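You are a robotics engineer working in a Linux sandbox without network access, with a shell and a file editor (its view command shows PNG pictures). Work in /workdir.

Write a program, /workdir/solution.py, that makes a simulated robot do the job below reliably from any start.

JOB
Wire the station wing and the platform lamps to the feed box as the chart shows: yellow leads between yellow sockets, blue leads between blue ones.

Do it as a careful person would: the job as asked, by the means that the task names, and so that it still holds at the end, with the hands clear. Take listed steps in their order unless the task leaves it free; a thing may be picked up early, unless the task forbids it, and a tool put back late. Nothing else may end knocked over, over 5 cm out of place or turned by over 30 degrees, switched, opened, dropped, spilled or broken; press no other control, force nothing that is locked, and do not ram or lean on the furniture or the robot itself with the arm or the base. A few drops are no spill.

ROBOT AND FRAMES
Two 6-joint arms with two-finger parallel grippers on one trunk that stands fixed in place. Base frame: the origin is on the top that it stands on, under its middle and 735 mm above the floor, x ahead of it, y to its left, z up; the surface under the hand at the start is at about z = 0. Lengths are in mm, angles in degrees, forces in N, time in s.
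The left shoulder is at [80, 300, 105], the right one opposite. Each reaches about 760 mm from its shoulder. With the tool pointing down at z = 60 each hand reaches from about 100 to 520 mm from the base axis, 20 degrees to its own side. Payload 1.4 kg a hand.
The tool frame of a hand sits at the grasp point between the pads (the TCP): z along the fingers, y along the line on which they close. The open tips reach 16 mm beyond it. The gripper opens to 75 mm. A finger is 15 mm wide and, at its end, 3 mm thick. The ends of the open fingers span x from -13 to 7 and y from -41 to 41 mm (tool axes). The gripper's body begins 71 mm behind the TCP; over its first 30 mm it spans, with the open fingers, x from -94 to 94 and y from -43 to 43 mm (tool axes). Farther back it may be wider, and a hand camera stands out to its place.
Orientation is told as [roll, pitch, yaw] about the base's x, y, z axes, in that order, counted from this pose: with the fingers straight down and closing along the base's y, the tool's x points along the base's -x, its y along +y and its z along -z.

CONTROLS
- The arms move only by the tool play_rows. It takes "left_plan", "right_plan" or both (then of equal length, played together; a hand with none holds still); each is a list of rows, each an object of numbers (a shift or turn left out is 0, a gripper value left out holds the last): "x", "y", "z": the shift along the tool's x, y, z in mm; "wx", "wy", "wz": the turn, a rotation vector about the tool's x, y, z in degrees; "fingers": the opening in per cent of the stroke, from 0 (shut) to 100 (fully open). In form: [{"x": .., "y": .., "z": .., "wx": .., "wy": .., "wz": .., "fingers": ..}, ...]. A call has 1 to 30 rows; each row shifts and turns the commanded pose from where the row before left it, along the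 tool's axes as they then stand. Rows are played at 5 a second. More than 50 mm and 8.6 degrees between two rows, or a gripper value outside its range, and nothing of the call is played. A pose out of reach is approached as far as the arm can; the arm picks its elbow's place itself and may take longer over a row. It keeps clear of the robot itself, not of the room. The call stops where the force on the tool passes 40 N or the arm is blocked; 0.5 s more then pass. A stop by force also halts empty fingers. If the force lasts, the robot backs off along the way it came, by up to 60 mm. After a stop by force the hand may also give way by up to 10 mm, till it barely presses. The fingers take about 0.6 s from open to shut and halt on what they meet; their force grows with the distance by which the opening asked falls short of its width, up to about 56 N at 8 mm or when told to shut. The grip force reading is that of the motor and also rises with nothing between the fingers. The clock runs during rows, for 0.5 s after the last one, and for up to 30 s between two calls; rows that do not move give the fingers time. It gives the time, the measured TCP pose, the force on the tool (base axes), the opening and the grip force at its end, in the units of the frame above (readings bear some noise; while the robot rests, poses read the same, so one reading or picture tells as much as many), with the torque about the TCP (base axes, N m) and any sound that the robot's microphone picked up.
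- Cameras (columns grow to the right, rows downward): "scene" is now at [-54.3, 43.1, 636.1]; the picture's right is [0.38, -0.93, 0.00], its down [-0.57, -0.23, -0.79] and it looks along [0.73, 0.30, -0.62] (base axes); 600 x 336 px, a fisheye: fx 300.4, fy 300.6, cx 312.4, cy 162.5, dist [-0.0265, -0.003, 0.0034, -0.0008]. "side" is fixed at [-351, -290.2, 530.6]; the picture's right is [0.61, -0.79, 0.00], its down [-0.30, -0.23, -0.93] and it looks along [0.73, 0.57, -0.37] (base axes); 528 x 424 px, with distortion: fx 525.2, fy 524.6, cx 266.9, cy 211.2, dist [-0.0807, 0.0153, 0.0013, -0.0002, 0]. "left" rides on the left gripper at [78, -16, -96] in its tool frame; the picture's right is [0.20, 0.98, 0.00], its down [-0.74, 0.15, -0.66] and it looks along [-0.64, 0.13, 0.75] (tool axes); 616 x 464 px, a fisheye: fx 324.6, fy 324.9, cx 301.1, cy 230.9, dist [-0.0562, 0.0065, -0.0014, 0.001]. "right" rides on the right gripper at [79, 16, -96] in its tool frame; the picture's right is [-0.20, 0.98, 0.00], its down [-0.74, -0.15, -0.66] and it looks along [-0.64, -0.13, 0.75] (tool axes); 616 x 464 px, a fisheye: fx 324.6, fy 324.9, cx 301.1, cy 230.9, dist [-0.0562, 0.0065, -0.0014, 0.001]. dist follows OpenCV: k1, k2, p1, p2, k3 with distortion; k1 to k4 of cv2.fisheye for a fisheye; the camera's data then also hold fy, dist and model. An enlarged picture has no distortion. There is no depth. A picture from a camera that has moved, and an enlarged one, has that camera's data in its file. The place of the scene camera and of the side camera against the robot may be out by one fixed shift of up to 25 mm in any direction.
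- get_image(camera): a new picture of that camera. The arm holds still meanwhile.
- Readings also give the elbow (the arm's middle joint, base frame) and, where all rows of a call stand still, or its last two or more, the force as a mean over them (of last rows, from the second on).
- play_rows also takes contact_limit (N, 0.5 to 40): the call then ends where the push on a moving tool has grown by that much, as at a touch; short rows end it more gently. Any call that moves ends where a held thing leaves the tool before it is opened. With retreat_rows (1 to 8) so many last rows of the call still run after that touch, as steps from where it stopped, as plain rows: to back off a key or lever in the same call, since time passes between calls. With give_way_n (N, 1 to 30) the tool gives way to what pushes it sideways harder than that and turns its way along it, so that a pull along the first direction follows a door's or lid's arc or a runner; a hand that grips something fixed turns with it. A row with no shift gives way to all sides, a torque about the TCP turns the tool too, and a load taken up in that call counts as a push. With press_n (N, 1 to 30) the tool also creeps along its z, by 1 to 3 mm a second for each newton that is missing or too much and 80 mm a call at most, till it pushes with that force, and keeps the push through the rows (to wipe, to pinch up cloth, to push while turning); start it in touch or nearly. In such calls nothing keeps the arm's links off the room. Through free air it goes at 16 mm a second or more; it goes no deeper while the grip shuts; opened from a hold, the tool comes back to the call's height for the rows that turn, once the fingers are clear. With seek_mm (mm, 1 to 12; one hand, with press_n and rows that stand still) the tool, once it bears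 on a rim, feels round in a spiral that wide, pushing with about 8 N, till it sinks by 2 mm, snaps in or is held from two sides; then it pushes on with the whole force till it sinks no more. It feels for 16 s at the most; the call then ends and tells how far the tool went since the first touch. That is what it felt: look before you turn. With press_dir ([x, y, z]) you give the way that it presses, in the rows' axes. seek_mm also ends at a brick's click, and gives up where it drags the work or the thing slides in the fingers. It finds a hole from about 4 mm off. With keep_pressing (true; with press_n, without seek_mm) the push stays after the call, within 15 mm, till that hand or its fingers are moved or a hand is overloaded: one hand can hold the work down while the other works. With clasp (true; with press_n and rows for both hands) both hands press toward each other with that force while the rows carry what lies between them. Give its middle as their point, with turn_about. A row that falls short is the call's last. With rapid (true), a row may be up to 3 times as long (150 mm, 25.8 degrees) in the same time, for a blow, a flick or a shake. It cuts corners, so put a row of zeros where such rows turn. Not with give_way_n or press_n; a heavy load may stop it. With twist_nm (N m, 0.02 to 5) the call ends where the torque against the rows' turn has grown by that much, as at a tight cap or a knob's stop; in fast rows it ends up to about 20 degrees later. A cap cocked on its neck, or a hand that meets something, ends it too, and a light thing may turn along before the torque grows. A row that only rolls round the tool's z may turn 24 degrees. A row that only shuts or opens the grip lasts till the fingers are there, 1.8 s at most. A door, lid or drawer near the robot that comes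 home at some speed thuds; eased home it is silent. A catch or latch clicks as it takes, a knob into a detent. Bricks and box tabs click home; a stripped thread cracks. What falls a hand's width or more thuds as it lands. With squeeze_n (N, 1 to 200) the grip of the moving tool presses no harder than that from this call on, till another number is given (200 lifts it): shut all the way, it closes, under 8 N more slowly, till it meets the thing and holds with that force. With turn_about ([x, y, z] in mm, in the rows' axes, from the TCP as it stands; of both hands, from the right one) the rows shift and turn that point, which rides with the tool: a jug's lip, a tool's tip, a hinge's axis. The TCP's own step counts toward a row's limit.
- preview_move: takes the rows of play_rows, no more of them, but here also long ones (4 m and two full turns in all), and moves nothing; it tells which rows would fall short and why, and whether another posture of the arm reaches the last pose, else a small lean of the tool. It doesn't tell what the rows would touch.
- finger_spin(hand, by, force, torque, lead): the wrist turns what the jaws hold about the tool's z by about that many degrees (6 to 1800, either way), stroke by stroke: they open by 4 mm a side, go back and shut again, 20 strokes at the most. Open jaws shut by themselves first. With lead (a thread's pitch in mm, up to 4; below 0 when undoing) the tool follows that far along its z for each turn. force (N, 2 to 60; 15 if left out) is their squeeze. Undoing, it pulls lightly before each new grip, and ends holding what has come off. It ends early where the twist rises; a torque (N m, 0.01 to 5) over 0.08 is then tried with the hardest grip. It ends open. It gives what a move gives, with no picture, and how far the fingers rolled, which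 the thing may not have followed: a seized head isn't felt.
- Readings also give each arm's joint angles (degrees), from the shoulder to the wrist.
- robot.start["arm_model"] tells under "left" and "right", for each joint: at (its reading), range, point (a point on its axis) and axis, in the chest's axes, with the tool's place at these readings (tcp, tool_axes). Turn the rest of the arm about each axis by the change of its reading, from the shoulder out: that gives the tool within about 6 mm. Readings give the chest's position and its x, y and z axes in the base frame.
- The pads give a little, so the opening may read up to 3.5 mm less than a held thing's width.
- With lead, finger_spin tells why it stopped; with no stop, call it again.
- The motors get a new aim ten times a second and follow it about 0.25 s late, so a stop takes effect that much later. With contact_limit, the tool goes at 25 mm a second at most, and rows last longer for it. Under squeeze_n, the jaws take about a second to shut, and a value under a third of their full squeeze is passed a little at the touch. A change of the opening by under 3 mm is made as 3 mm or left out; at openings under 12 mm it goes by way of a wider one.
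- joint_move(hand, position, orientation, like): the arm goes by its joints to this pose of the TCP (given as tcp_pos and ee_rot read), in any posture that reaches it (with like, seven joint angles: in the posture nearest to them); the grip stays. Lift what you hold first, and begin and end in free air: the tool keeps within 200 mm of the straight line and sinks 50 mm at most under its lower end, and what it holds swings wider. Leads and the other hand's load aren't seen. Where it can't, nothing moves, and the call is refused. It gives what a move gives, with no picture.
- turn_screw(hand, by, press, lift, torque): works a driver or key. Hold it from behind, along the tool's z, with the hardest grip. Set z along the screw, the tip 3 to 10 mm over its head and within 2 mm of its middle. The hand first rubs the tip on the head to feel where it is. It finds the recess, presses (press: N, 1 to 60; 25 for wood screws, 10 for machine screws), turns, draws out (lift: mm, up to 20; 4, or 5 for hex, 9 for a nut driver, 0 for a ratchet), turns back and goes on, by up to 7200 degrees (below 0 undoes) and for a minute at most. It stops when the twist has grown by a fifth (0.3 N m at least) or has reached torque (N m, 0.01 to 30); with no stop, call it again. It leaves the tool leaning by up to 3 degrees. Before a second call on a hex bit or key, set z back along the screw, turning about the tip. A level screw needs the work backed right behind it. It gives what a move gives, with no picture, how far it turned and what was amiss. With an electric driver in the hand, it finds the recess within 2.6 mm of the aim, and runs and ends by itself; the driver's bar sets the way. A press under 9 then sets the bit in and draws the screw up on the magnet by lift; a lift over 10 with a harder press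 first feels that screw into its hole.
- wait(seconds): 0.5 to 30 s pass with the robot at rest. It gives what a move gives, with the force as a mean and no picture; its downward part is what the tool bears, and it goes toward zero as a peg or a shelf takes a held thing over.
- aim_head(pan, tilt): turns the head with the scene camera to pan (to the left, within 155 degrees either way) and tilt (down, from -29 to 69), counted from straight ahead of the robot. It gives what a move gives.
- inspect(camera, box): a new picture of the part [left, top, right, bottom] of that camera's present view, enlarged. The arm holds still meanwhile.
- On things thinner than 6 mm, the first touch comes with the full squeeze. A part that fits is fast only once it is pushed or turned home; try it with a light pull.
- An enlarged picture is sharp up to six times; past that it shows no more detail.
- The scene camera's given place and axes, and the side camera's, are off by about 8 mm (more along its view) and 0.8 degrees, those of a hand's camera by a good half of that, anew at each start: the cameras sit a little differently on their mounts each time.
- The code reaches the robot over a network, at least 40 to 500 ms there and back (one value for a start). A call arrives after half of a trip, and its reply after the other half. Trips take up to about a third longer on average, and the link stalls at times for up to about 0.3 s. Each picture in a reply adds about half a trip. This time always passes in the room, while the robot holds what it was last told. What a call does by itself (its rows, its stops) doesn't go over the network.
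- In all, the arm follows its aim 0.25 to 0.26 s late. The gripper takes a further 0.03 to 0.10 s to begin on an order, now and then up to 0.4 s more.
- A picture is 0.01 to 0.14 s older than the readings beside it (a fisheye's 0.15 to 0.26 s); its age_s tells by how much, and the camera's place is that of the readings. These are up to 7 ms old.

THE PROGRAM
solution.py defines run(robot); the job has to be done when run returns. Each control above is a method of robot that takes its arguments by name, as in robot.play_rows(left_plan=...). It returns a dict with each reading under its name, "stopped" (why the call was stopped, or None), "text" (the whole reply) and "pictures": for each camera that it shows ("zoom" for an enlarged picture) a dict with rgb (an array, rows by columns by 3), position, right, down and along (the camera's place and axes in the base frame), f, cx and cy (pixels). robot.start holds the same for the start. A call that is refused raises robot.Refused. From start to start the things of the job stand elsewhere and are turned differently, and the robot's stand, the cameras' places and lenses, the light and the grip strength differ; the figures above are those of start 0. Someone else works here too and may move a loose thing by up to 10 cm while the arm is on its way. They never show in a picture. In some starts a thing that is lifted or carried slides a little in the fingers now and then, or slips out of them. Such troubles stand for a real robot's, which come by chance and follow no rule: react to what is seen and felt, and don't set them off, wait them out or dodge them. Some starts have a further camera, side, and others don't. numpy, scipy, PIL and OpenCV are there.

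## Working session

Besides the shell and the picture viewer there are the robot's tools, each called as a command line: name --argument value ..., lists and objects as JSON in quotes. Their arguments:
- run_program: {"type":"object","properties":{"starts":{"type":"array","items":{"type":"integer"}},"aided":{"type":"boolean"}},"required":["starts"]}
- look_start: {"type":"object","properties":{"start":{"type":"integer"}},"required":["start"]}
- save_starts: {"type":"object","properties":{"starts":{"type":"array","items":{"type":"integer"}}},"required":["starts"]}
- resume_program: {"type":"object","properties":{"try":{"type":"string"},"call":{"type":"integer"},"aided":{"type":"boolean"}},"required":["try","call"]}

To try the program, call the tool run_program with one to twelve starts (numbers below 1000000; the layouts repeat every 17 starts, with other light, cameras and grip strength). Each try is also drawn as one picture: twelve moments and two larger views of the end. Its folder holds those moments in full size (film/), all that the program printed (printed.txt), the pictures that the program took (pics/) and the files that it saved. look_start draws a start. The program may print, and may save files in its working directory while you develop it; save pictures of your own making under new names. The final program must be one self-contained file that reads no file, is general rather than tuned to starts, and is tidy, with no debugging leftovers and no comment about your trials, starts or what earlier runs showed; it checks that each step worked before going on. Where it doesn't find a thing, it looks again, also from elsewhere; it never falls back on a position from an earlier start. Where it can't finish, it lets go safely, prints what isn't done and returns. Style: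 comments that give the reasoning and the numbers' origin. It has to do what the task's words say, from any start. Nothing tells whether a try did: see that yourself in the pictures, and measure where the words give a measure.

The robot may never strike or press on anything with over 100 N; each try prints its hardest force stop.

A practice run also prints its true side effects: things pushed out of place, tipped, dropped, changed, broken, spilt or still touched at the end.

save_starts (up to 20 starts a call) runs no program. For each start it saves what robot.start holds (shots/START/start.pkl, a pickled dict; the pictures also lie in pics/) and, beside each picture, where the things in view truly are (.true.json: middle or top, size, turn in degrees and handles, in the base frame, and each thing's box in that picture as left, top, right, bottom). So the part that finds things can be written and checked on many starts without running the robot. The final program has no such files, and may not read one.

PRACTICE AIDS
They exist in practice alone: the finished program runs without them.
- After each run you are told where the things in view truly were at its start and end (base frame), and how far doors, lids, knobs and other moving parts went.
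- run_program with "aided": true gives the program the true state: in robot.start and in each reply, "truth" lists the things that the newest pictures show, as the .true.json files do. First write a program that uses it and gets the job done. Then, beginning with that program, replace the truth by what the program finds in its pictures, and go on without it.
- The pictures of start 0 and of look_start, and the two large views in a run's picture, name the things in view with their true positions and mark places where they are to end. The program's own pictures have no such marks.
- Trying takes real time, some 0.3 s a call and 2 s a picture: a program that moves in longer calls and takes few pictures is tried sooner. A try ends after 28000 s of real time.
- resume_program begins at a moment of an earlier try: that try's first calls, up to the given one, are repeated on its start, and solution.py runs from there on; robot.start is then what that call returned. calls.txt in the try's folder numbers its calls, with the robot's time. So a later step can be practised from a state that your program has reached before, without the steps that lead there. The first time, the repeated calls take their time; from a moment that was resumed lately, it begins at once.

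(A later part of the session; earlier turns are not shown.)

```bash
cd /workdir && ls -R runs/002_start7 | head -60; head -c 3000 runs/002_start7/printed.txt; cat runs/002_start7/calls.txt; python3 -c "
import pickle,cv2,numpy as np
o=pickle.load(open('runs/002_start7/out.pkl','rb'))
z=[cv2.resize(r['pictures']['zoom']['rgb'],(616,616)) for r in o if 'zoom' in r['pictures']]
z=z[:5]+z[6:]
cv2.imwrite('v/z.png',np.vstack([np.hstack(z[:3]),np.hstack(z[3:6])])[:,:,::-1])
"
```

```text
runs/002_start7:
calls.txt
film
film.png
out.pkl
pics
printed.txt
solution.py

runs/002_start7/film:
00_0s.png
01_0s.png
02_0s.png
03_1s.png
04_1s.png
05_1s.png
06_1s.png
07_1s.png
08_1s.png
09_4s.png
10_4s.png
11_4s.png

runs/002_start7/pics:
000_left.json
000_left.png
000_right.json
000_right.png
000_scene.json
000_scene.png
000_side.json
000_side.png
002_scene.json
002_scene.png
003_zoom.json
003_zoom.png
004_zoom.json
004_zoom.png
005_zoom.json
005_zoom.png
006_zoom.json
006_zoom.png
007_zoom.json
007_zoom.png
008_zoom.json
008_zoom.png
009_zoom.json
009_zoom.png
['Refused', 'start']
t: 1.3
left_tcp_pos: [398.9, 291.7, 116.6]
left_ee_rot: [-1.3, -0.1, 0.2]
left_contact_force: [-0.2, -0.1, -0.3]
left_ft_torque: [0.0, -0.01, -0.02]
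left_gripper_width: 75.2
left_grasp_force: 0.1
left_joint angles: [0.7, 24.7, 0.0, 76.3, 78.9, 88.7, 0.9]
left_elbow: [189.8, 297.9, 344.8]
right_tcp_pos: [399.3, -292.0, 122.7]
right_ee_rot: [1.2, 0.4, -0.5]
right_contact_force: [0.4, 1.0, 0.3]
right_ft_torque: [0.01, -0.06, 0.02]
right_gripper_width: 75.2
right_grasp_force: 0.1
right_joint angles: [0.6, 25.5, 0.0, 73.9, 81.0, 88.8, 1.1]
right_elbow: [194.0, -299.0, 343.0]
chest position: [0.0, 0.2, 105.2]
chest axes: [[1.0, 0.0, 0.0], [0.0, 1.0, 0.0], [0.0, 0.0, 1.0]]
head pan, tilt: [10.0, 40.1]
dict_keys(['stopped', 'text', 't', 'left_tcp_pos', 'left_ee_rot', 'left_contact_force', 'left_ft_torque', 'left_gripper_width', 'left_grasp_force', 'left_joint angles', 'left_elbow', 'right_tcp_pos', 'right_ee_rot', 'right_contact_force', 'right_ft_torque', 'right_gripper_width', 'right_grasp_force', 'right_joint angles', 'right_elbow', 'chest position', 'chest axes', 'head pan, tilt', 'pictures']) dict_keys([])
taken
2.36 times; it has an f, cx and cy of its own
{'position': array([-49.5,  19.5, 632.4]), 'right': array([ 0.1736, -0.9848,  0.    ]), 'down': array([-0.6337, -0.1117, -0.7655]), 'along': array([ 0.7539,  0.1329, -0.6434]), 'f': 709.8, 'cx': 307.1, 'cy': 447.6, 'age_s': 0.19, 'rgb': (600, 600, 3)}
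3.47 times; it has an f, cx and cy of its own
{'position': array([-49.5,  19.5, 632.4]), 'right': array([ 0.1736, -0.9848,  0.    ]), 'down': array([-0.6337, -0.1117, -0.7655]), 'along': array([ 0.7539,  0.1329, -0.6434]), 'f': 1041.1, 'cx': 642.6, 'cy': 310.1, 'age_s': 0.173, 'rgb': (600, 600, 3)}
3.80 times; it has an f, cx and cy of its own
{'position': array([-49.5,  19.5, 632.4]), 'right': array([ 0.1736, -0.9848,  0.    ]), 'down': array([-0.6337, -0.1117, -0.7655]), 'along': array([ 0.7539,  0.1329, -0.6434]), 'f': 1142.9, 'cx': 246.9, 'cy': 227.8, 'age_s': 0.167, 'rgb': (600, 600, 3)}
3.32 times; it has an f, cx and cy of its own
{'position': array([-49.5,  19.5, 632.4]), 'right': array([ 0.1736, -0.9848,  0.    ]), 'down': array([-0.6337, -0.1117, -0.7655]), 'along': array([ 0.7539,  0.1329, -0.6434]), 'f': 996.2, 'cx': -58.9, 'cy': 150.7, 'age_s': 0.193, 'rgb': (600, 600, 3)}
2.93 times; it has an f, cx and cy of its own
{'position': array([320.3, 277.5, 213.4]), 'right': array([-0.2052,  0.9785, -0.0233]), 'down': array([0.7363, 0.17  , 0.6549]), 'along': array([ 0.6448,  0.1171, -0.7553]), 'f': 950.9, 'cx': 275.1, 'cy': 647.5, 'age_s': 0.161, 'rgb': (616, 616, 3)}
0.93 times; it has an f, cx and cy of its own
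{'position': array([320.3, 277.5, 213.4]), 'right': array([-0.2052,  0.9785, -0.0233]), 'down': array([0.7363, 0.17  , 0.6549]), 'along': array([ 0.6448,  0.1171, -0.7553]), 'f': 301.5, 'cx': 646.2, 'cy': 646.2, 'age_s': 0.165, 'rgb': (616, 616, 3)}
5.82 times; it has an f, cx and cy of its own
{'position': array1 1.3 s aim_head
2 1.4 s get_image
3 1.6 s inspect
4 1.8 s inspect
5 1.9 s inspect
6 2.1 s inspect
7 2.2 s inspect
8 2.4 s inspect
9 2.5 s inspect
10 3.4 s play_rows
11 3.5 s preview_move
```

View /workdir/v/z.png

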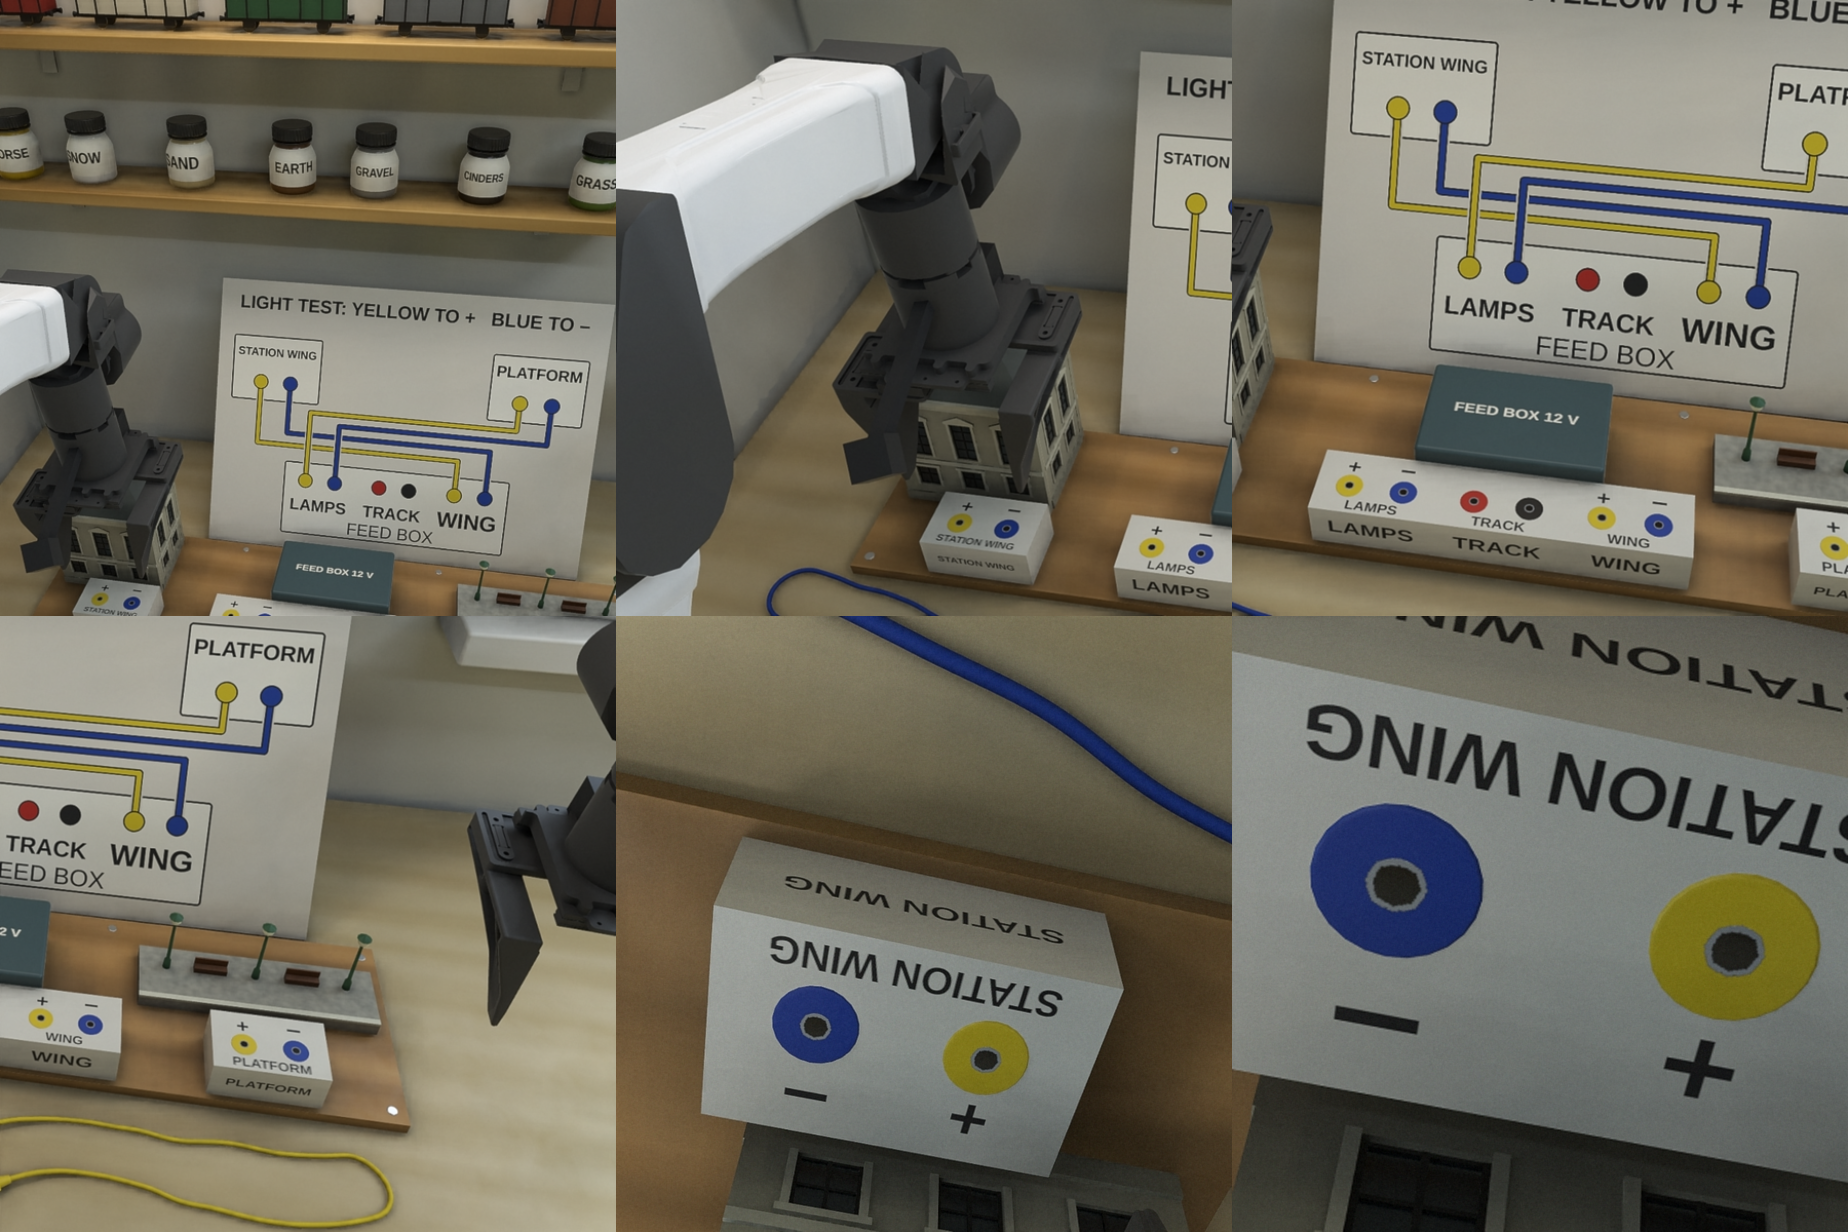

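```bash
cd /workdir
python3 -c "
import pickle,numpy as np
from scipy.spatial.transform import Rotation as R
np.set_printoptions(precision=3,suppress=True,linewidth=150)
for i in [0,1,4,7,12]:
  s=pickle.load(open(f'shots/{i}/start.pkl','rb'))
  for side in ['left']:
    m=s['arm_model'][side]
    q=np.array(m['at']);P=np.array(m['point']);A=np.array(m['axis']);tcp=np.array(m['tcp']);T=np.array(m['tool_axes']).T
    ref=np.array([0,0,0,90,90,90,0.])
    for j in range(7):
        if j==2: continue
        r=R.from_rotvec(A[j]/np.linalg.norm(A[j])*np.radians(ref[j]-q[j]))
        for k in range(j+1,7):
            P[k]=P[j]+r.apply(P[k]-P[j]);A[k]=r.apply(A[k])
        tcp=P[j]+r.apply(tcp-P[j]);T=r.as_matrix()@T
    print(i,side,q);print(P.ravel());print(A.ravel());print(tcp,T.ravel())
    p=s['pictures'][side]
    Rt=R.from_euler('xyz',s[side+'_ee_rot'],degrees=True).as_matrix()@np.diag([-1,1,-1])
    print('cam',Rt.T@(p['position']-s[side+'_tcp_pos']),Rt.T@p['right'],Rt.T@p['along'],p['f'],p['cx'],p['cy'],p['dist'])
    print(np.array(m['tool_axes']).T-Rt)
"
```

```text
0 left [ 0.64 25.23  0.   71.75 82.76 88.62  0.96]
[ 60.    300.    -40.9    80.001 300.023   0.     80.001 300.023   0.     79.987 299.984 263.976 325.024 299.982 323.999 364.491 300.027 250.019
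 325.037 300.039 214.687]
[ 0.  0. -1.  0.  1.  0.  0.  0.  0.  0.  1.  0.  0.  1. -0.  1. -0. -0.  0. -0.  1.]
[280.977 300.045  83.73 ] [-1.  0. -0.  0.  1.  0.  0.  0. -1.]
cam [ 78.134 -15.855 -96.615] [ 0.204  0.979 -0.001] [-0.642  0.135  0.754] 324.6 301.1 230.9 [-0.056  0.006 -0.001  0.001]
[[-0.    -0.     0.001]
 [-0.     0.     0.   ]
 [-0.001  0.    -0.   ]]
1 left [ 0.53 25.03  0.   74.46 80.54 89.06  1.16]
[ 60.    300.    -40.9    80.001 299.985   0.     80.001 299.985   0.     80.011 300.024 263.997 324.981 299.951 324.008 364.521 300.016 250.029
 325.043 300.03  214.703]
[ 0.  0. -1.  0.  1.  0.  0.  0.  0.  0.  1.  0.  0.  1.  0.  1. -0. -0.  0. -0.  1.]
[281.028 299.962  83.747] [-1.  0. -0. -0.  1.  0.  0. -0. -1.]
cam [ 78.423 -15.801 -96.627] [ 0.203  0.979 -0.   ] [-0.644  0.134  0.753] 324.6 301.1 230.9 [-0.056  0.006 -0.001  0.001]
[[ 0.    -0.001  0.001]
 [-0.001 -0.    -0.001]
 [-0.001 -0.001 -0.   ]]
4 left [-62.44  22.73   0.    81.23  76.44  89.93 -61.17]
[ 60.    300.    -40.9    79.994 299.945   0.     79.994 299.945   0.     79.969 299.93  263.993 324.934 299.927 324.064 364.454 299.978 250.038
 325.027 299.959 214.762]
[ 0.  0. -1.  0.  1.  0.  0.  0.  0.  0.  1.  0.  0.  1.  0.  1. -0. -0.  0.  0.  1.]
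[280.988 299.917  83.76 ] [-1. -0. -0. -0.  1. -0.  0. -0. -1.]
cam [ 78.348 -16.506 -96.651] [ 0.201  0.98  -0.   ] [-0.643  0.132  0.754] 324.6 301.1 230.9 [-0.056  0.006 -0.001  0.001]
[[-0.     0.    -0.001]
 [ 0.    -0.     0.   ]
 [ 0.001  0.    -0.   ]]
7 left [ 0.62 24.75  0.   76.27 78.86 88.74  0.87]
[ 60.    300.    -40.9    80.001 300.016   0.     80.001 300.016   0.     79.962 299.999 264.037 324.918 300.024 324.068 364.465 300.054 249.985
 324.998 300.002 214.758]
[ 0.  0. -1. -0.  1.  0.  0.  0.  0. -0.  1.  0. -0.  1.  0.  1.  0.  0.  0. -0.  1.]
[280.954 299.978  83.703] [-1. -0. -0. -0.  1.  0.  0.  0. -1.]
cam [ 78.505 -16.084 -96.597] [0.201 0.98  0.   ] [-0.644  0.132  0.754] 324.6 301.1 230.9 [-0.056  0.006 -0.001  0.001]
[[-0.     0.001 -0.   ]
 [ 0.001 -0.     0.001]
 [ 0.     0.001 -0.   ]]
12 left [-62.39  22.53   0.    81.02  77.25  90.12 -61.13]
[ 60.    300.    -40.9    79.994 299.962   0.     79.994 299.962   0.     80.036 299.98  264.07  325.03  299.974 324.04  364.534 300.005 249.984
 324.945 299.96  214.728]
[ 0.  0. -1.  0.  1.  0.  0.  0.  0.  0.  1.  0.  0.  1.  0.  1. -0. -0.  0. -0.  1.]
[280.919 300.034  83.74 ] [-1.  0. -0.  0.  1.  0.  0.  0. -1.]
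cam [ 77.907 -15.871 -96.863] [0.203 0.979 0.001] [-0.643  0.132  0.754] 324.6 301.1 230.9 [-0.056  0.006 -0.001  0.001]
[[ 0.     0.001  0.   ]
 [ 0.001  0.    -0.001]
 [-0.    -0.001  0.   ]]
```

```bash
cd /workdir && mkdir -p src && cat > src/devlib.py <<'EOF'
import numpy as np, cv2, pickle, time
from scipy.spatial.transform import Rotation as Rot
np.set_printoptions(precision=2,suppress=True,linewidth=170)
DOWN=np.diag([-1.,1.,-1.])
def unit(v):
    v=np.asarray(v,float); return v/np.linalg.norm(v,axis=-1,keepdims=True)
def rotv(v): return Rot.from_rotvec(np.asarray(v,float),degrees=True).as_matrix()
def vrot(R): return Rot.from_matrix(R).as_rotvec(degrees=True)
def pose_of(r,side='left'):
    return np.array(r[side+'_tcp_pos'],float), Rot.from_euler('xyz',r[side+'_ee_rot'],degrees=True).as_matrix()@DOWN
def rpy(R): return Rot.from_matrix(R@DOWN).as_euler('xyz',degrees=True)
class Cam:
    def __init__(s,p):
        s.rgb=p.get('rgb'); s.t=np.array(p['position'],float); s.R=np.array([p['right'],p['down'],p['along']],float).T
        u,_,v=np.linalg.svd(s.R); s.R=u@v
        s.f=np.array([p['f'],p.get('fy',p['f'])]); s.c=np.array([p['cx'],p['cy']]); s.model=p.get('model'); s.dist=p.get('dist')
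    def pix(s,X):
        X=np.asarray(X,float)
        if s.model=='fisheye':
            r=np.hypot(X[...,0],X[...,1])+1e-9; th=np.arctan2(r,X[...,2]); k=s.dist; t2=th*th
            d=th*(1+t2*(k[0]+t2*(k[1]+t2*(k[2]+t2*k[3]))))
            return X[...,:2]*(d/r)[...,None]*s.f+s.c
        x=X[...,:2]/X[...,2:]
        if s.model=='radial':
            r2=(x**2).sum(-1,keepdims=True); x=x*(1+s.dist[0]*r2+s.dist[1]*r2*r2)
        return x*s.f+s.c
    def proj(s,P): return s.pix((np.asarray(P,float)-s.t)@s.R)
    def dirs(s,uv):
        x=(np.asarray(uv,float)-s.c)/s.f
        if s.model=='fisheye':
            d=np.linalg.norm(x,axis=-1)+1e-9; th=d.copy(); k=s.dist
            for _ in range(8):
                t2=th*th; th=d/(1+t2*(k[0]+t2*(k[1]+t2*(k[2]+t2*k[3]))))
            return np.concatenate([x*(np.sin(th)/d)[...,None],np.cos(th)[...,None]],-1)
        return unit(np.concatenate([x,np.ones_like(x[...,:1])],-1))
    def rays(s,uv): return s.dirs(uv)@s.R.T
    def onz(s,uv,z):
        d=s.rays(uv); return s.t+d*((z-s.t[2])/d[...,2])[...,None]
    def box(s,P,margin=0):
        uv=s.proj(P).reshape(-1,2); lo=uv.min(0)-margin; hi=uv.max(0)+margin
        return [int(lo[0]),int(lo[1]),int(hi[0]),int(hi[1])]
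LIM=np.array([[-148,173],[-88,118],[2,175],[-88,88],[2,178],[-118,118]],float)
def Rx(a): return rotv([a,0,0])
def Ry(a): return rotv([0,a,0])
def Rz(a): return rotv([0,0,a])
def ik(p,R):
    W=p-R@np.array([44,0,166.3])-np.array([60,300,105.])
    az=np.degrees(np.arctan2(W[1],W[0]))
    M=Rz(-az)@R@DOWN
    pit,q5,q6=Rot.from_matrix(M).as_euler('YXZ',degrees=True)
    r=np.hypot(W[0],W[1])-20+74*np.sin(np.radians(pit)); z=W[2]+74*np.cos(np.radians(pit))
    L1,L2=264,np.hypot(245,60); d=np.hypot(r,z)
    c=(L1**2+L2**2-d*d)/(2*L1*L2)
    if abs(c)>1: return None
    el=np.degrees(np.arccos(c)); q3=180-el+np.degrees(np.arctan2(60,245))
    q2=np.degrees(np.arctan2(r,z))-np.degrees(np.arccos((L1**2+d*d-L2**2)/(2*L1*d)))
    return np.array([-az,q2,q3,pit+180-q2-q3,q5+90,q6])
def fk(q):
    a=Rz(-q[0]); p=np.array([60,300,105.])+a@[20,0,0]
    a=a@Ry(q[1]); p=p+a@[0,0,264]
    a=a@Ry(q[2]-90); p=p+a@[245,0,60]
    a=a@Ry(q[3]-90); p=p+a@[0,0,-74]
    a=a@Rx(q[4]-90)@Rz(q[5])@DOWN
    return p+a@[44,0,166.3],a
def joints(r,side='left'): return np.delete(np.array(r[side+'_joint angles'],float),2)
def margin(q): return -99 if q is None else np.min(np.minimum(q-LIM[:,0],LIM[:,1]-q))
def rows_between(p0,R0,p1,R1,mm=40,deg=8,n=1):
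    w=vrot(R0.T@R1); n=max(n,int(np.ceil(np.linalg.norm(p1-p0)/mm)),int(np.ceil(np.linalg.norm(w)/deg)))
    rows=[]
    for i in range(n):
        Ri=R0@rotv(w*i/n); d=Ri.T@(p1-p0)/n
        rows.append(dict(zip(['x','y','z','wx','wy','wz'],map(float,[*d,*(w/n)]))))
    return rows
EOF
python3 -c "
import sys; sys.path.insert(0,'src')
from devlib import *
for i in [0,4,7]:
    s=pickle.load(open(f'shots/{i}/start.pkl','rb')); p,R=pose_of(s); print(ik(p,R),joints(s),fk(joints(s))[0]-p)
q=np.array([20,30,80,10,40,70.]); print(ik(*fk(q)))
"
cat > solution.py <<'EOF'
import sys; sys.path.insert(0,'/workdir/src')
from devlib import *
def run(robot):
    out=[]
    r=robot.start
    pc,Rc=pose_of(r)
    def go(p,R,tag='',**kw):
        nonlocal pc,Rc
        rows=rows_between(pc,Rc,p,R)
        for i in range(0,len(rows),30):
            r=robot.play_rows(left_plan=rows[i:i+30],**kw)
        pc,Rc=p,R
        pm,Rm=pose_of(r)
        print(tag,'t',r['t'],'cmd',p,'err',pm-p,vrot(Rm@R.T),'dq',joints(r)-ik(p,R),'F',r['left_contact_force'],r['stopped'])
        return r
    go(np.array([330,200,250.]),DOWN)
    for k in range(6): go(pc+[1,0,0],Rc,'x+')
    for k in range(8): go(pc-[1,0,0],Rc,'x-')
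    for k in range(5): go(pc+[0,1,0],Rc,'y+')
    for k in range(6): go(pc-[0,1,0],Rc,'y-')
    for k in range(6): go(pc+[0,0,1.5],Rc,'z+')
    for k in range(8): go(pc-[0,0,1.5],Rc,'z-')
    r=robot.wait(seconds=2); print(pose_of(r)[0])
    r=robot.aim_head(pan=30,tilt=30)
    sc=Cam(robot.get_image(camera='scene')['pictures']['scene'])
    for roll,fing in [(-60,100),(-60,0),(30,0),(30,100),(100,100)]:
        R=Rz(30)@Ry(-35)@Rz(roll-30)@DOWN
        p=np.array([330,230,330.])
        print(ik(p,R))
        r=go(p,R)
        r=robot.play_rows(left_plan=[{'fingers':fing}])
        print(r['left_gripper_width'])
        pm,Rm=pose_of(r)
        z=robot.inspect(camera='scene',box=sc.box([pm+Rm@[-20,0,-70]],75))
        out.append((r,z,robot.get_image(camera='left')))
    pickle.dump(out,open('out.pkl','wb'))
EOF
```

```text
[ 0.64 25.26 71.7  82.81 88.6   0.94] [ 0.6 25.2 71.8 82.8 88.6  1. ] [-0.33  0.21 -0.01]
[-62.44  22.71  81.23  76.45  89.89 -61.14] [-62.4  22.7  81.2  76.4  89.9 -61.2] [0.41 0.27 0.18]
[ 0.6  24.75 76.25 78.89 88.7   0.9 ] [ 0.6 24.7 76.3 78.9 88.7  0.9] [-0.28 -0.01  0.08]
[20. 30. 80. 10. 40. 70.]
```

run_program --starts '[7]'

```text
start 7: the program ran to its end; ended at 53 s after 63 calls; force stops 0; side effects: none; picture: runs/003_start7/film.png
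truly, at the start (base frame, mm): yellow lead middle [250.0, 306.0, 2.0]; yellow plug middle [179.0, 169.0, 6.0], turned 160.0 degrees; yellow plug middle [216.0, 156.0, 6.0], turned 160.0 degrees; yellow lead middle [338.0, -89.0, 2.0]; yellow plug middle [299.0, 50.0, 6.0], turned -153.0 degrees; yellow plug middle [335.0, 69.0, 6.0], turned -153.0 degrees; blue lead middle [341.0, 318.0, 2.0]; blue plug middle [287.0, 173.0, 6.0], turned 167.0 degrees; blue plug middle [326.0, 164.0, 6.0], turned 167.0 degrees; blue lead middle [128.0, -75.0, 2.0]; blue plug middle [197.0, 63.0, 6.0], turned 146.0 degrees; blue plug middle [230.0, 40.0, 6.0], turned 146.0 degrees; wiring chart middle [635.0, 29.0, 133.0], turned -90.0 degrees; scatter jar middle [703.0, 265.0, 396.0], turned -102.0 degrees; scatter jar middle [703.0, 371.0, 396.0], turned -93.0 degrees; scatter jar middle [703.0, 159.0, 396.0], turned -75.0 degrees
truly, at the end (base frame, mm): yellow lead middle [250.0, 306.0, 2.0]; yellow plug middle [179.0, 169.0, 6.0], turned 160.0 degrees; yellow plug middle [216.0, 156.0, 6.0], turned 160.0 degrees; yellow lead middle [338.0, -89.0, 2.0]; yellow plug middle [299.0, 50.0, 6.0], turned -153.0 degrees; yellow plug middle [335.0, 69.0, 6.0], turned -153.0 degrees; blue lead middle [341.0, 318.0, 2.0]; blue plug middle [287.0, 173.0, 6.0], turned 167.0 degrees; blue plug middle [326.0, 164.0, 6.0], turned 167.0 degrees; blue lead middle [128.0, -75.0, 2.0]; blue plug middle [197.0, 63.0, 6.0], turned 146.0 degrees; blue plug middle [230.0, 40.0, 6.0], turned 146.0 degrees; scatter jar middle [703.0, 265.0, 396.0], turned -102.0 degrees; scatter jar middle [703.0, 371.0, 396.0], turned -93.0 degrees; scatter jar middle [703.0, 159.0, 396.0], turned -75.0 degrees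; wiring chart middle [635.0, 29.0, 133.0], turned -90.0 degrees
[-11.64  -2.15  27.53 -25.47  -1.3  -11.84] F [1.6, 0.6, -0.6] None
z+ t 25.6 cmd [328.  199.  257.5] err [ 48.7  57.9 -97.9] [-1.3 -0.3 -0.1] dq [-11.64  -2.84  28.64 -26.3   -1.2  -11.74] F [2.7, -0.1, 0.6] None
z+ t 26.4 cmd [328. 199. 259.] err [ 48.5  57.9 -99.2] [-1.3 -0.3 -0.1] dq [-11.64  -3.24  29.68 -26.84  -1.2  -11.74] F [2.7, -0.1, -0.5] None
z- t 27.2 cmd [328.  199.  257.5] err [ 48.6  57.8 -97.7] [-1.3 -0.4 -0.1] dq [-11.64  -2.94  28.64 -26.2   -1.2  -11.74] F [2.1, -0.6, 0.5] None
z- t 28.1 cmd [328. 199. 256.] err [ 48.6  57.8 -96.2] [-1.3 -0.4 -0.1] dq [-11.64  -2.55  27.63 -25.57  -1.2  -11.74] F [1.7, 0.6, 0.3] None
z- t 28.9 cmd [328.  199.  254.5] err [ 48.7  57.7 -94.7] [-1.3 -0.4 -0.1] dq [-11.64  -2.18  26.65 -25.07  -1.2  -11.74] F [2.7, 0.1, 0.5] None
z- t 29.7 cmd [328. 199. 253.] err [ 47.3  57.6 -94.9] [-1.2  0.   0. ] dq [-11.64  -1.83  26.21 -24.48  -1.2  -11.64] F [4.3, 0.7, 1.1] None
z- t 30.5 cmd [328.  199.  251.5] err [ 45.3  57.9 -94.8] [-1.2  0.4  0. ] dq [-11.64  -1.59  25.89 -24.    -1.2  -11.64] F [4.3, -0.2, 1.9] None
z- t 31.4 cmd [328. 199. 250.] err [ 44.8  57.8 -94.2] [-1.2   0.6   0.01] dq [-11.64  -1.26  25.19 -23.43  -1.2  -11.64] F [4.2, 0.1, 1.2] None
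z- t 32.2 cmd [328.  199.  248.5] err [ 43.7  57.8 -93.6] [-1.1   0.8   0.01] dq [-11.64  -1.05  24.52 -22.88  -1.2  -11.64] F [4.0, -1.0, 1.4] None
z- t 33.0 cmd [328. 199. 247.] err [ 42.   58.3 -93.5] [-1.1   1.3   0.01] dq [-11.64  -0.74  24.28 -22.33  -1.2  -11.64] F [3.8, 0.9, 2.7] None
[368.9 257.2 153.4]
[ 36.65   7.78  53.31 103.4  121.78 -27.79]
 t 39.7 cmd [330. 230. 330.] err [ 38.   58.  -93.6] [-2.1   1.19  1.48] dq [-16.15 -11.98  36.79 -31.9   -7.08 -14.91] F [1.5, -1.0, 1.9] None
75.2
[ 36.65   7.78  53.31 103.4  121.78 -27.79]
 t 41.7 cmd [330. 230. 330.] err [ 40.1  58.2 -92.8] [-1.5   0.98  0.79] dq [-16.15 -11.98  36.89 -32.4   -6.88 -15.81] F [2.4, -1.2, 2.1] None
0.0
[ 24.51   6.44  47.52 103.92 117.84  48.96]
 t 46.2 cmd [330. 230. 330.] err [ 39.4  62.2 -94.5] [ 1.4   1.9  -1.33] dq [-15.81 -11.14  38.68 -32.62  -6.54 -17.46] F [1.3, 0.1, 1.8] None
0.0
[ 24.51   6.44  47.52 103.92 117.84  48.96]
 t 48.2 cmd [330. 230. 330.] err [ 39.9  60.8 -94.6] [ 0.58  1.48 -0.25] dq [-15.81 -11.14  38.68 -32.62  -6.64 -16.16] F [2.8, -1.1, 1.9] None
74.8
[ 23.12  -7.83  67.17  97.86 117.31 117.51]
 t 52.1 cmd [330. 230. 330.] err [ 38.   61.7 -93.5] [ 1.28  1.53 -1.44] dq [-19.22  -8.17  31.83 -30.06  -8.31 -20.61] F [1.4, -0.7, 2.2] None
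74.8
```

```bash
cd /workdir && head -30 runs/003_start7/printed.txt | cut -c1-150; python3 -c "
import sys; sys.path.insert(0,'src')
from devlib import *
print(ik(np.array([330,200,250.]),DOWN))
o=pickle.load(open('runs/003_start7/out.pkl','rb'))
print(o[0][0]['text'][:300])
ims=[]
for r,z,l in o:
    c=Cam(z['pictures']['zoom']); im=c.rgb.copy(); p,R=pose_of(r)
    im=(255*(im/255.)**0.6).astype(np.uint8)
    for a,col in zip(np.eye(3),[(255,0,0),(0,255,0),(0,0,255)]):
        u=c.proj([p,p+R@a*20]).astype(int); cv2.line(im,tuple(u[0]),tuple(u[1]),col,1)
    ims.append(im)
l=o[1][2]['pictures']['left']['rgb']; ims.append(cv2.resize(l,(600,600)))
cv2.imwrite('v/z.png',np.vstack([np.hstack(ims[:3]),np.hstack(ims[3:6])])[:,:,::-1])
"
```

```text
 t 1.0 cmd [330. 200. 250.] err [ 48.8  57.7 -96.3] [-1.3  -0.09 -0.9 ] dq [-11.47  -0.98  25.15 -24.38  -1.3  -12.47] F [0.3, -0.7, -1.5] None
x+ t 1.8 cmd [331. 200. 250.] err [ 45.9  57.8 -95.7] [-1.3  0.4 -0.4] dq [-11.51  -1.39  25.62 -24.03  -1.3  -11.81] F [-1.1, 0.1, -1.5] None
x+ t 2.6 cmd [332. 200. 250.] err [ 44.9  57.6 -95.6] [-1.3  0.4 -0.4] dq [-11.36  -1.7   26.09 -24.08  -1.3  -11.76] F [0.0, 0.4, -2.2] None
x+ t 3.5 cmd [333. 200. 250.] err [ 44.5  57.3 -94.8] [-1.3  0.2 -0.4] dq [-11.31  -1.92  26.26 -24.24  -1.3  -11.71] F [-1.2, -0.2, -2.0] None
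x+ t 4.3 cmd [334. 200. 250.] err [ 44.1  57.1 -94.1] [-1.3  0.1 -0.4] dq [-11.26  -2.25  26.55 -24.4   -1.3  -11.66] F [-2.1, 0.2, -1.9] None
x+ t 5.1 cmd [335. 200. 250.] err [ 43.2  57.  -93.9] [-1.3  0.  -0.4] dq [-11.21  -2.57  27.04 -24.57  -1.3  -11.61] F [-1.4, -0.6, -1.8] None
x+ t 5.9 cmd [336. 200. 250.] err [ 43.7  57.3 -92.3] [-1.3 -0.4 -0.3] dq [-11.15  -2.9   27.05 -24.64  -1.3  -11.55] F [-2.8, 0.2, -1.7] None
x- t 6.7 cmd [335. 200. 250.] err [ 44.7  57.3 -92.2] [-1.3 -0.4 -0.3] dq [-11.21  -2.57  26.44 -24.47  -1.3  -11.61] F [-2.4, 0.1, -1.5] None
x- t 7.5 cmd [334. 200. 250.] err [ 45.8  57.2 -92.1] [-1.3 -0.4 -0.4] dq [-11.26  -2.25  26.05 -24.3   -1.3  -11.66] F [-0.9, 0.8, -1.6] None
x- t 8.3 cmd [333. 200. 250.] err [ 46.8  57.3 -92.1] [-1.3 -0.4 -0.3] dq [-11.31  -1.92  25.56 -24.14  -1.3  -11.71] F [-0.2, -0.7, 0.5] None
x- t 9.3 cmd [332. 200. 250.] err [ 47.6  57.5 -92.1] [-1.3 -0.4 -0.3] dq [-11.46  -1.7   25.09 -23.98  -1.3  -11.76] F [0.7, -0.1, -0.8] None
x- t 10.1 cmd [331. 200. 250.] err [ 48.6  57.3 -92.1] [-1.3  -0.5  -0.41] dq [-11.41  -1.39  24.72 -23.93  -1.3  -11.81] F [1.4, 0.9, -0.3] None
x- t 10.9 cmd [330. 200. 250.] err [ 49.5  57.3 -92.1] [-1.3  -0.5  -0.41] dq [-11.47  -1.08  24.25 -23.78  -1.3  -11.87] F [2.3, 0.5, 0.9] None
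x- t 11.8 cmd [329. 200. 250.] err [ 50.5  57.3 -92. ] [-1.3  -0.5  -0.41] dq [-11.52  -0.77  23.8  -23.63  -1.3  -11.92] F [2.6, -0.5, 0.8] None
x- t 12.6 cmd [328. 200. 250.] err [ 51.4  57.  -92.1] [-1.3  -0.5  -0.41] dq [-11.57  -0.57  23.45 -23.48  -1.3  -11.87] F [3.5, -0.2, 0.8] None
y+ t 13.4 cmd [328. 201. 250.] err [ 51.3  56.2 -92.1] [-1.3  -0.5  -0.31] dq [-11.4   -0.47  23.31 -23.44  -1.3  -11.7 ] F [3.9, 0.2, 1.1] None
y+ t 14.2 cmd [328. 202. 250.] err [ 51.3  55.2 -92.1] [-1.3  -0.5  -0.31] dq [-11.24  -0.37  23.17 -23.4   -1.3  -11.54] F [3.5, -0.7, 1.7] None
y+ t 15.0 cmd [328. 203. 250.] err [ 51.3  54.9 -91.9] [-1.3  -0.5  -0.21] dq [-11.27  -0.28  23.03 -23.35  -1.3  -11.37] F [3.7, 0.2, 0.4] None
y+ t 15.8 cmd [328. 204. 250.] err [ 51.3  54.2 -91.9] [-1.3  -0.5  -0.21] dq [-11.1   -0.19  22.89 -23.31  -1.3  -11.3 ] F [3.7, -0.4, 0.9] None
y+ t 16.6 cmd [328. 205. 250.] err [ 50.9  53.4 -92.2] [-1.3 -0.4 -0.1] dq [-10.93  -0.09  22.96 -23.27  -1.3  -11.13] F [3.6, 0.3, 1.8] None
y- t 17.4 cmd [328. 204. 250.] err [ 50.7  54.5 -92.6] [-1.3 -0.3 -0.1] dq [-11.1   -0.29  23.09 -23.31  -1.3  -11.3 ] F [2.9, -0.4, 1.1] None
y- t 18.2 cmd [328. 203. 250.] err [ 50.5  55.3 -92.5] [-1.3 -0.3 -0.2] dq [-11.27  -0.38  23.23 -23.35  -1.3  -11.37] F [3.0, -0.5, 1.3] None
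y- t 19.1 cmd [328. 202. 250.] err [ 50.4  55.8 -92.2] [-1.3 -0.3 -0.2] dq [-11.34  -0.47  23.37 -23.4   -1.3  -11.54] F [2.7, -0.4, 1.2] None
y- t 19.9 cmd [328. 201. 250.] err [ 50.3  56.5 -92.1] [-1.3 -0.3 -0.3] dq [-11.5   -0.57  23.51 -23.44  -1.3  -11.7 ] F [3.2, -0.8, 0.9] None
y- t 20.7 cmd [328. 200. 250.] err [ 50.3  57.1 -92.3] [-1.3 -0.3 -0.3] dq [-11.57  -0.67  23.65 -23.48  -1.3  -11.87] F [2.3, 0.5, 1.0] None
y- t 21.5 cmd [328. 199. 250.] err [ 50.2  57.6 -92.3] [-1.3 -0.3 -0.2] dq [-11.64  -0.76  23.79 -23.53  -1.3  -11.84] F [1.8, -1.3, 0.8] None
z+ t 22.3 cmd [328.  199.  251.5] err [ 50.2  57.6 -93.7] [-1.3 -0.3 -0.1] dq [-11.64  -1.09  24.79 -24.1   -1.3  -11.84] F [2.8, 0.1, 0.1] None
z+ t 23.1 cmd [328. 199. 253.] err [ 50.   57.6 -95.2] [-1.3 -0.3 -0.1] dq [-11.64  -1.43  25.61 -24.58  -1.3  -11.84] F [1.8, -0.7, 1.0] None
z+ t 24.0 cmd [328.  199.  254.5] err [ 48.8  57.5 -96.4] [-1.3  0.  -0.1] dq [-11.64  -1.78  26.55 -24.97  -1.3  -11.84] F [1.9, 0.4, 0.7] None
z+ t 24.8 cmd [328. 199. 256.] err [ 48.7  57.5 -97.8] [-1.3  0.  -0.1] dq [-11.64  -2.15  27.53 -25.47  -1.3  -11.84] F [1.6, 0.6, -0.6] None
[ 17.67  22.38  47.35 110.28  90.    17.67]
t: 40.5
left_tcp_pos: [370.2, 288.2, 237.3]
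left_ee_rot: [33.4, -0.8, -59.2]
left_contact_force: [1.7, -1.6, 2.3]
left_mean force: [2.15, -0.78, 2.25]
left_ft_torque: [-0.04, 0.07, -0.01]
left_gripper_width: 75.2
left_grasp_force: 0.1
left_joint angles: [20.5, -4.2, 0.0, 90.2, 71.0, 114.9, -43.6]
le
```

View /workdir/v/z.png

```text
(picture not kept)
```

```bash
cd /workdir
python3 -c "
import sys; sys.path.insert(0,'src')
from devlib import *
S=np.array([-50,20,632.])
for p in ([280,30,200],[330,50,200],[250,0,230]):
  p=np.array(p,float)
  for ax in (1,0):
   for sg in (1,-1):
    best=None
    for a in range(0,360,5):
        v=unit(S-p)*sg; e=unit(np.cross(v,[0,0,1])); z=rotv(v*a)@e
        R=np.array([np.cross(v,z),v,z]).T if ax==1 else np.array([v,np.cross(z,v),z]).T
        q=ik(p,R)
        if best is None or margin(q)>best[0]: best=(margin(q),q,z,rpy(R))
    print(p,ax,sg,best)
"
```

```text
[280.  30. 200.] 1 1 (np.float64(-3.138569835058618), array([  36.22,   -3.23,  169.25,  -84.41,   46.24, -121.14]), array([ 0.17, -0.98,  0.11]), array([  97.56,   36.73, -165.75]))
[280.  30. 200.] 1 -1 (np.float64(25.58555858072046), array([ 22.75,  -7.05, 149.41, -58.71,  28.61,  58.29]), array([ 0.1 , -0.99,  0.05]), array([-93.81, -37.22,   8.02]))
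[280.  30. 200.] 0 1 (np.float64(15.708984193223742), array([ 21.78,  16.28, 103.36,  63.88,  17.71,  52.81]), array([-0.37, -0.88, -0.3 ]), array([-60.  ,  52.61,   1.74]))
[280.  30. 200.] 0 -1 (np.float64(23.622623920229458), array([ 27.7 , -22.5 , 148.65, -29.12,  25.62, -43.63]), array([-0.04, -1.  , -0.05]), array([  85.  ,  -52.61, -178.26]))
[330.  50. 200.] 1 1 (np.float64(-2.488167161398877), array([ 16.15,  18.77,  93.76,  90.49,  27.52, 120.35]), array([-0.42, -0.8 , -0.43]), array([ 60.44,  30.45, 136.3 ]))
[330.  50. 200.] 1 -1 (np.float64(22.3664358058014), array([ 15.89,   0.29, 142.82, -61.14,  24.37,  56.01]), array([ 0.14, -0.99,  0.06]), array([-94.4 , -41.23,  11.17]))
[330.  50. 200.] 0 1 (np.float64(14.73381101073133), array([15.84, 24.08, 91.31, 73.27, 19.55, 43.44]), array([-0.31, -0.89, -0.33]), array([-60.  ,  48.58,   4.51]))
[330.  50. 200.] 0 -1 (np.float64(23.300699941751333), array([ 20.79, -14.96, 148.97, -44.01,  25.3 , -41.42]), array([ 0.08, -1.  ,  0.  ]), array([  90.  ,  -48.58, -175.49]))
[250.   0. 230.] 1 1 (np.float64(-1.4632390064270737), array([  51.84,   -6.99,  168.2 ,  -84.29,   64.86, -119.46]), array([ 0.21, -0.96,  0.2 ]), array([ 104.35,   34.25, -159.37]))
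[250.   0. 230.] 1 -1 (np.float64(28.837625725391916), array([ 30.51, -11.5 , 144.62, -48.96,  30.84,  58.33]), array([ 0.  , -1.  ,  0.05]), array([-93.73, -36.63,   2.42]))
[250.   0. 230.] 0 1 (np.float64(15.431043225810384), array([29.07, 14.03, 99.45, 65.12, 17.43, 58.54]), array([-0.46, -0.84, -0.3 ]), array([-60.  ,  53.21,  -3.81]))
[250.   0. 230.] 0 -1 (np.float64(27.56552401312203), array([ 37.13, -25.79, 147.43, -31.65,  33.32, -36.79]), array([-0.07, -1.  ,  0.  ]), array([ 90.  , -53.21, 176.19]))
```

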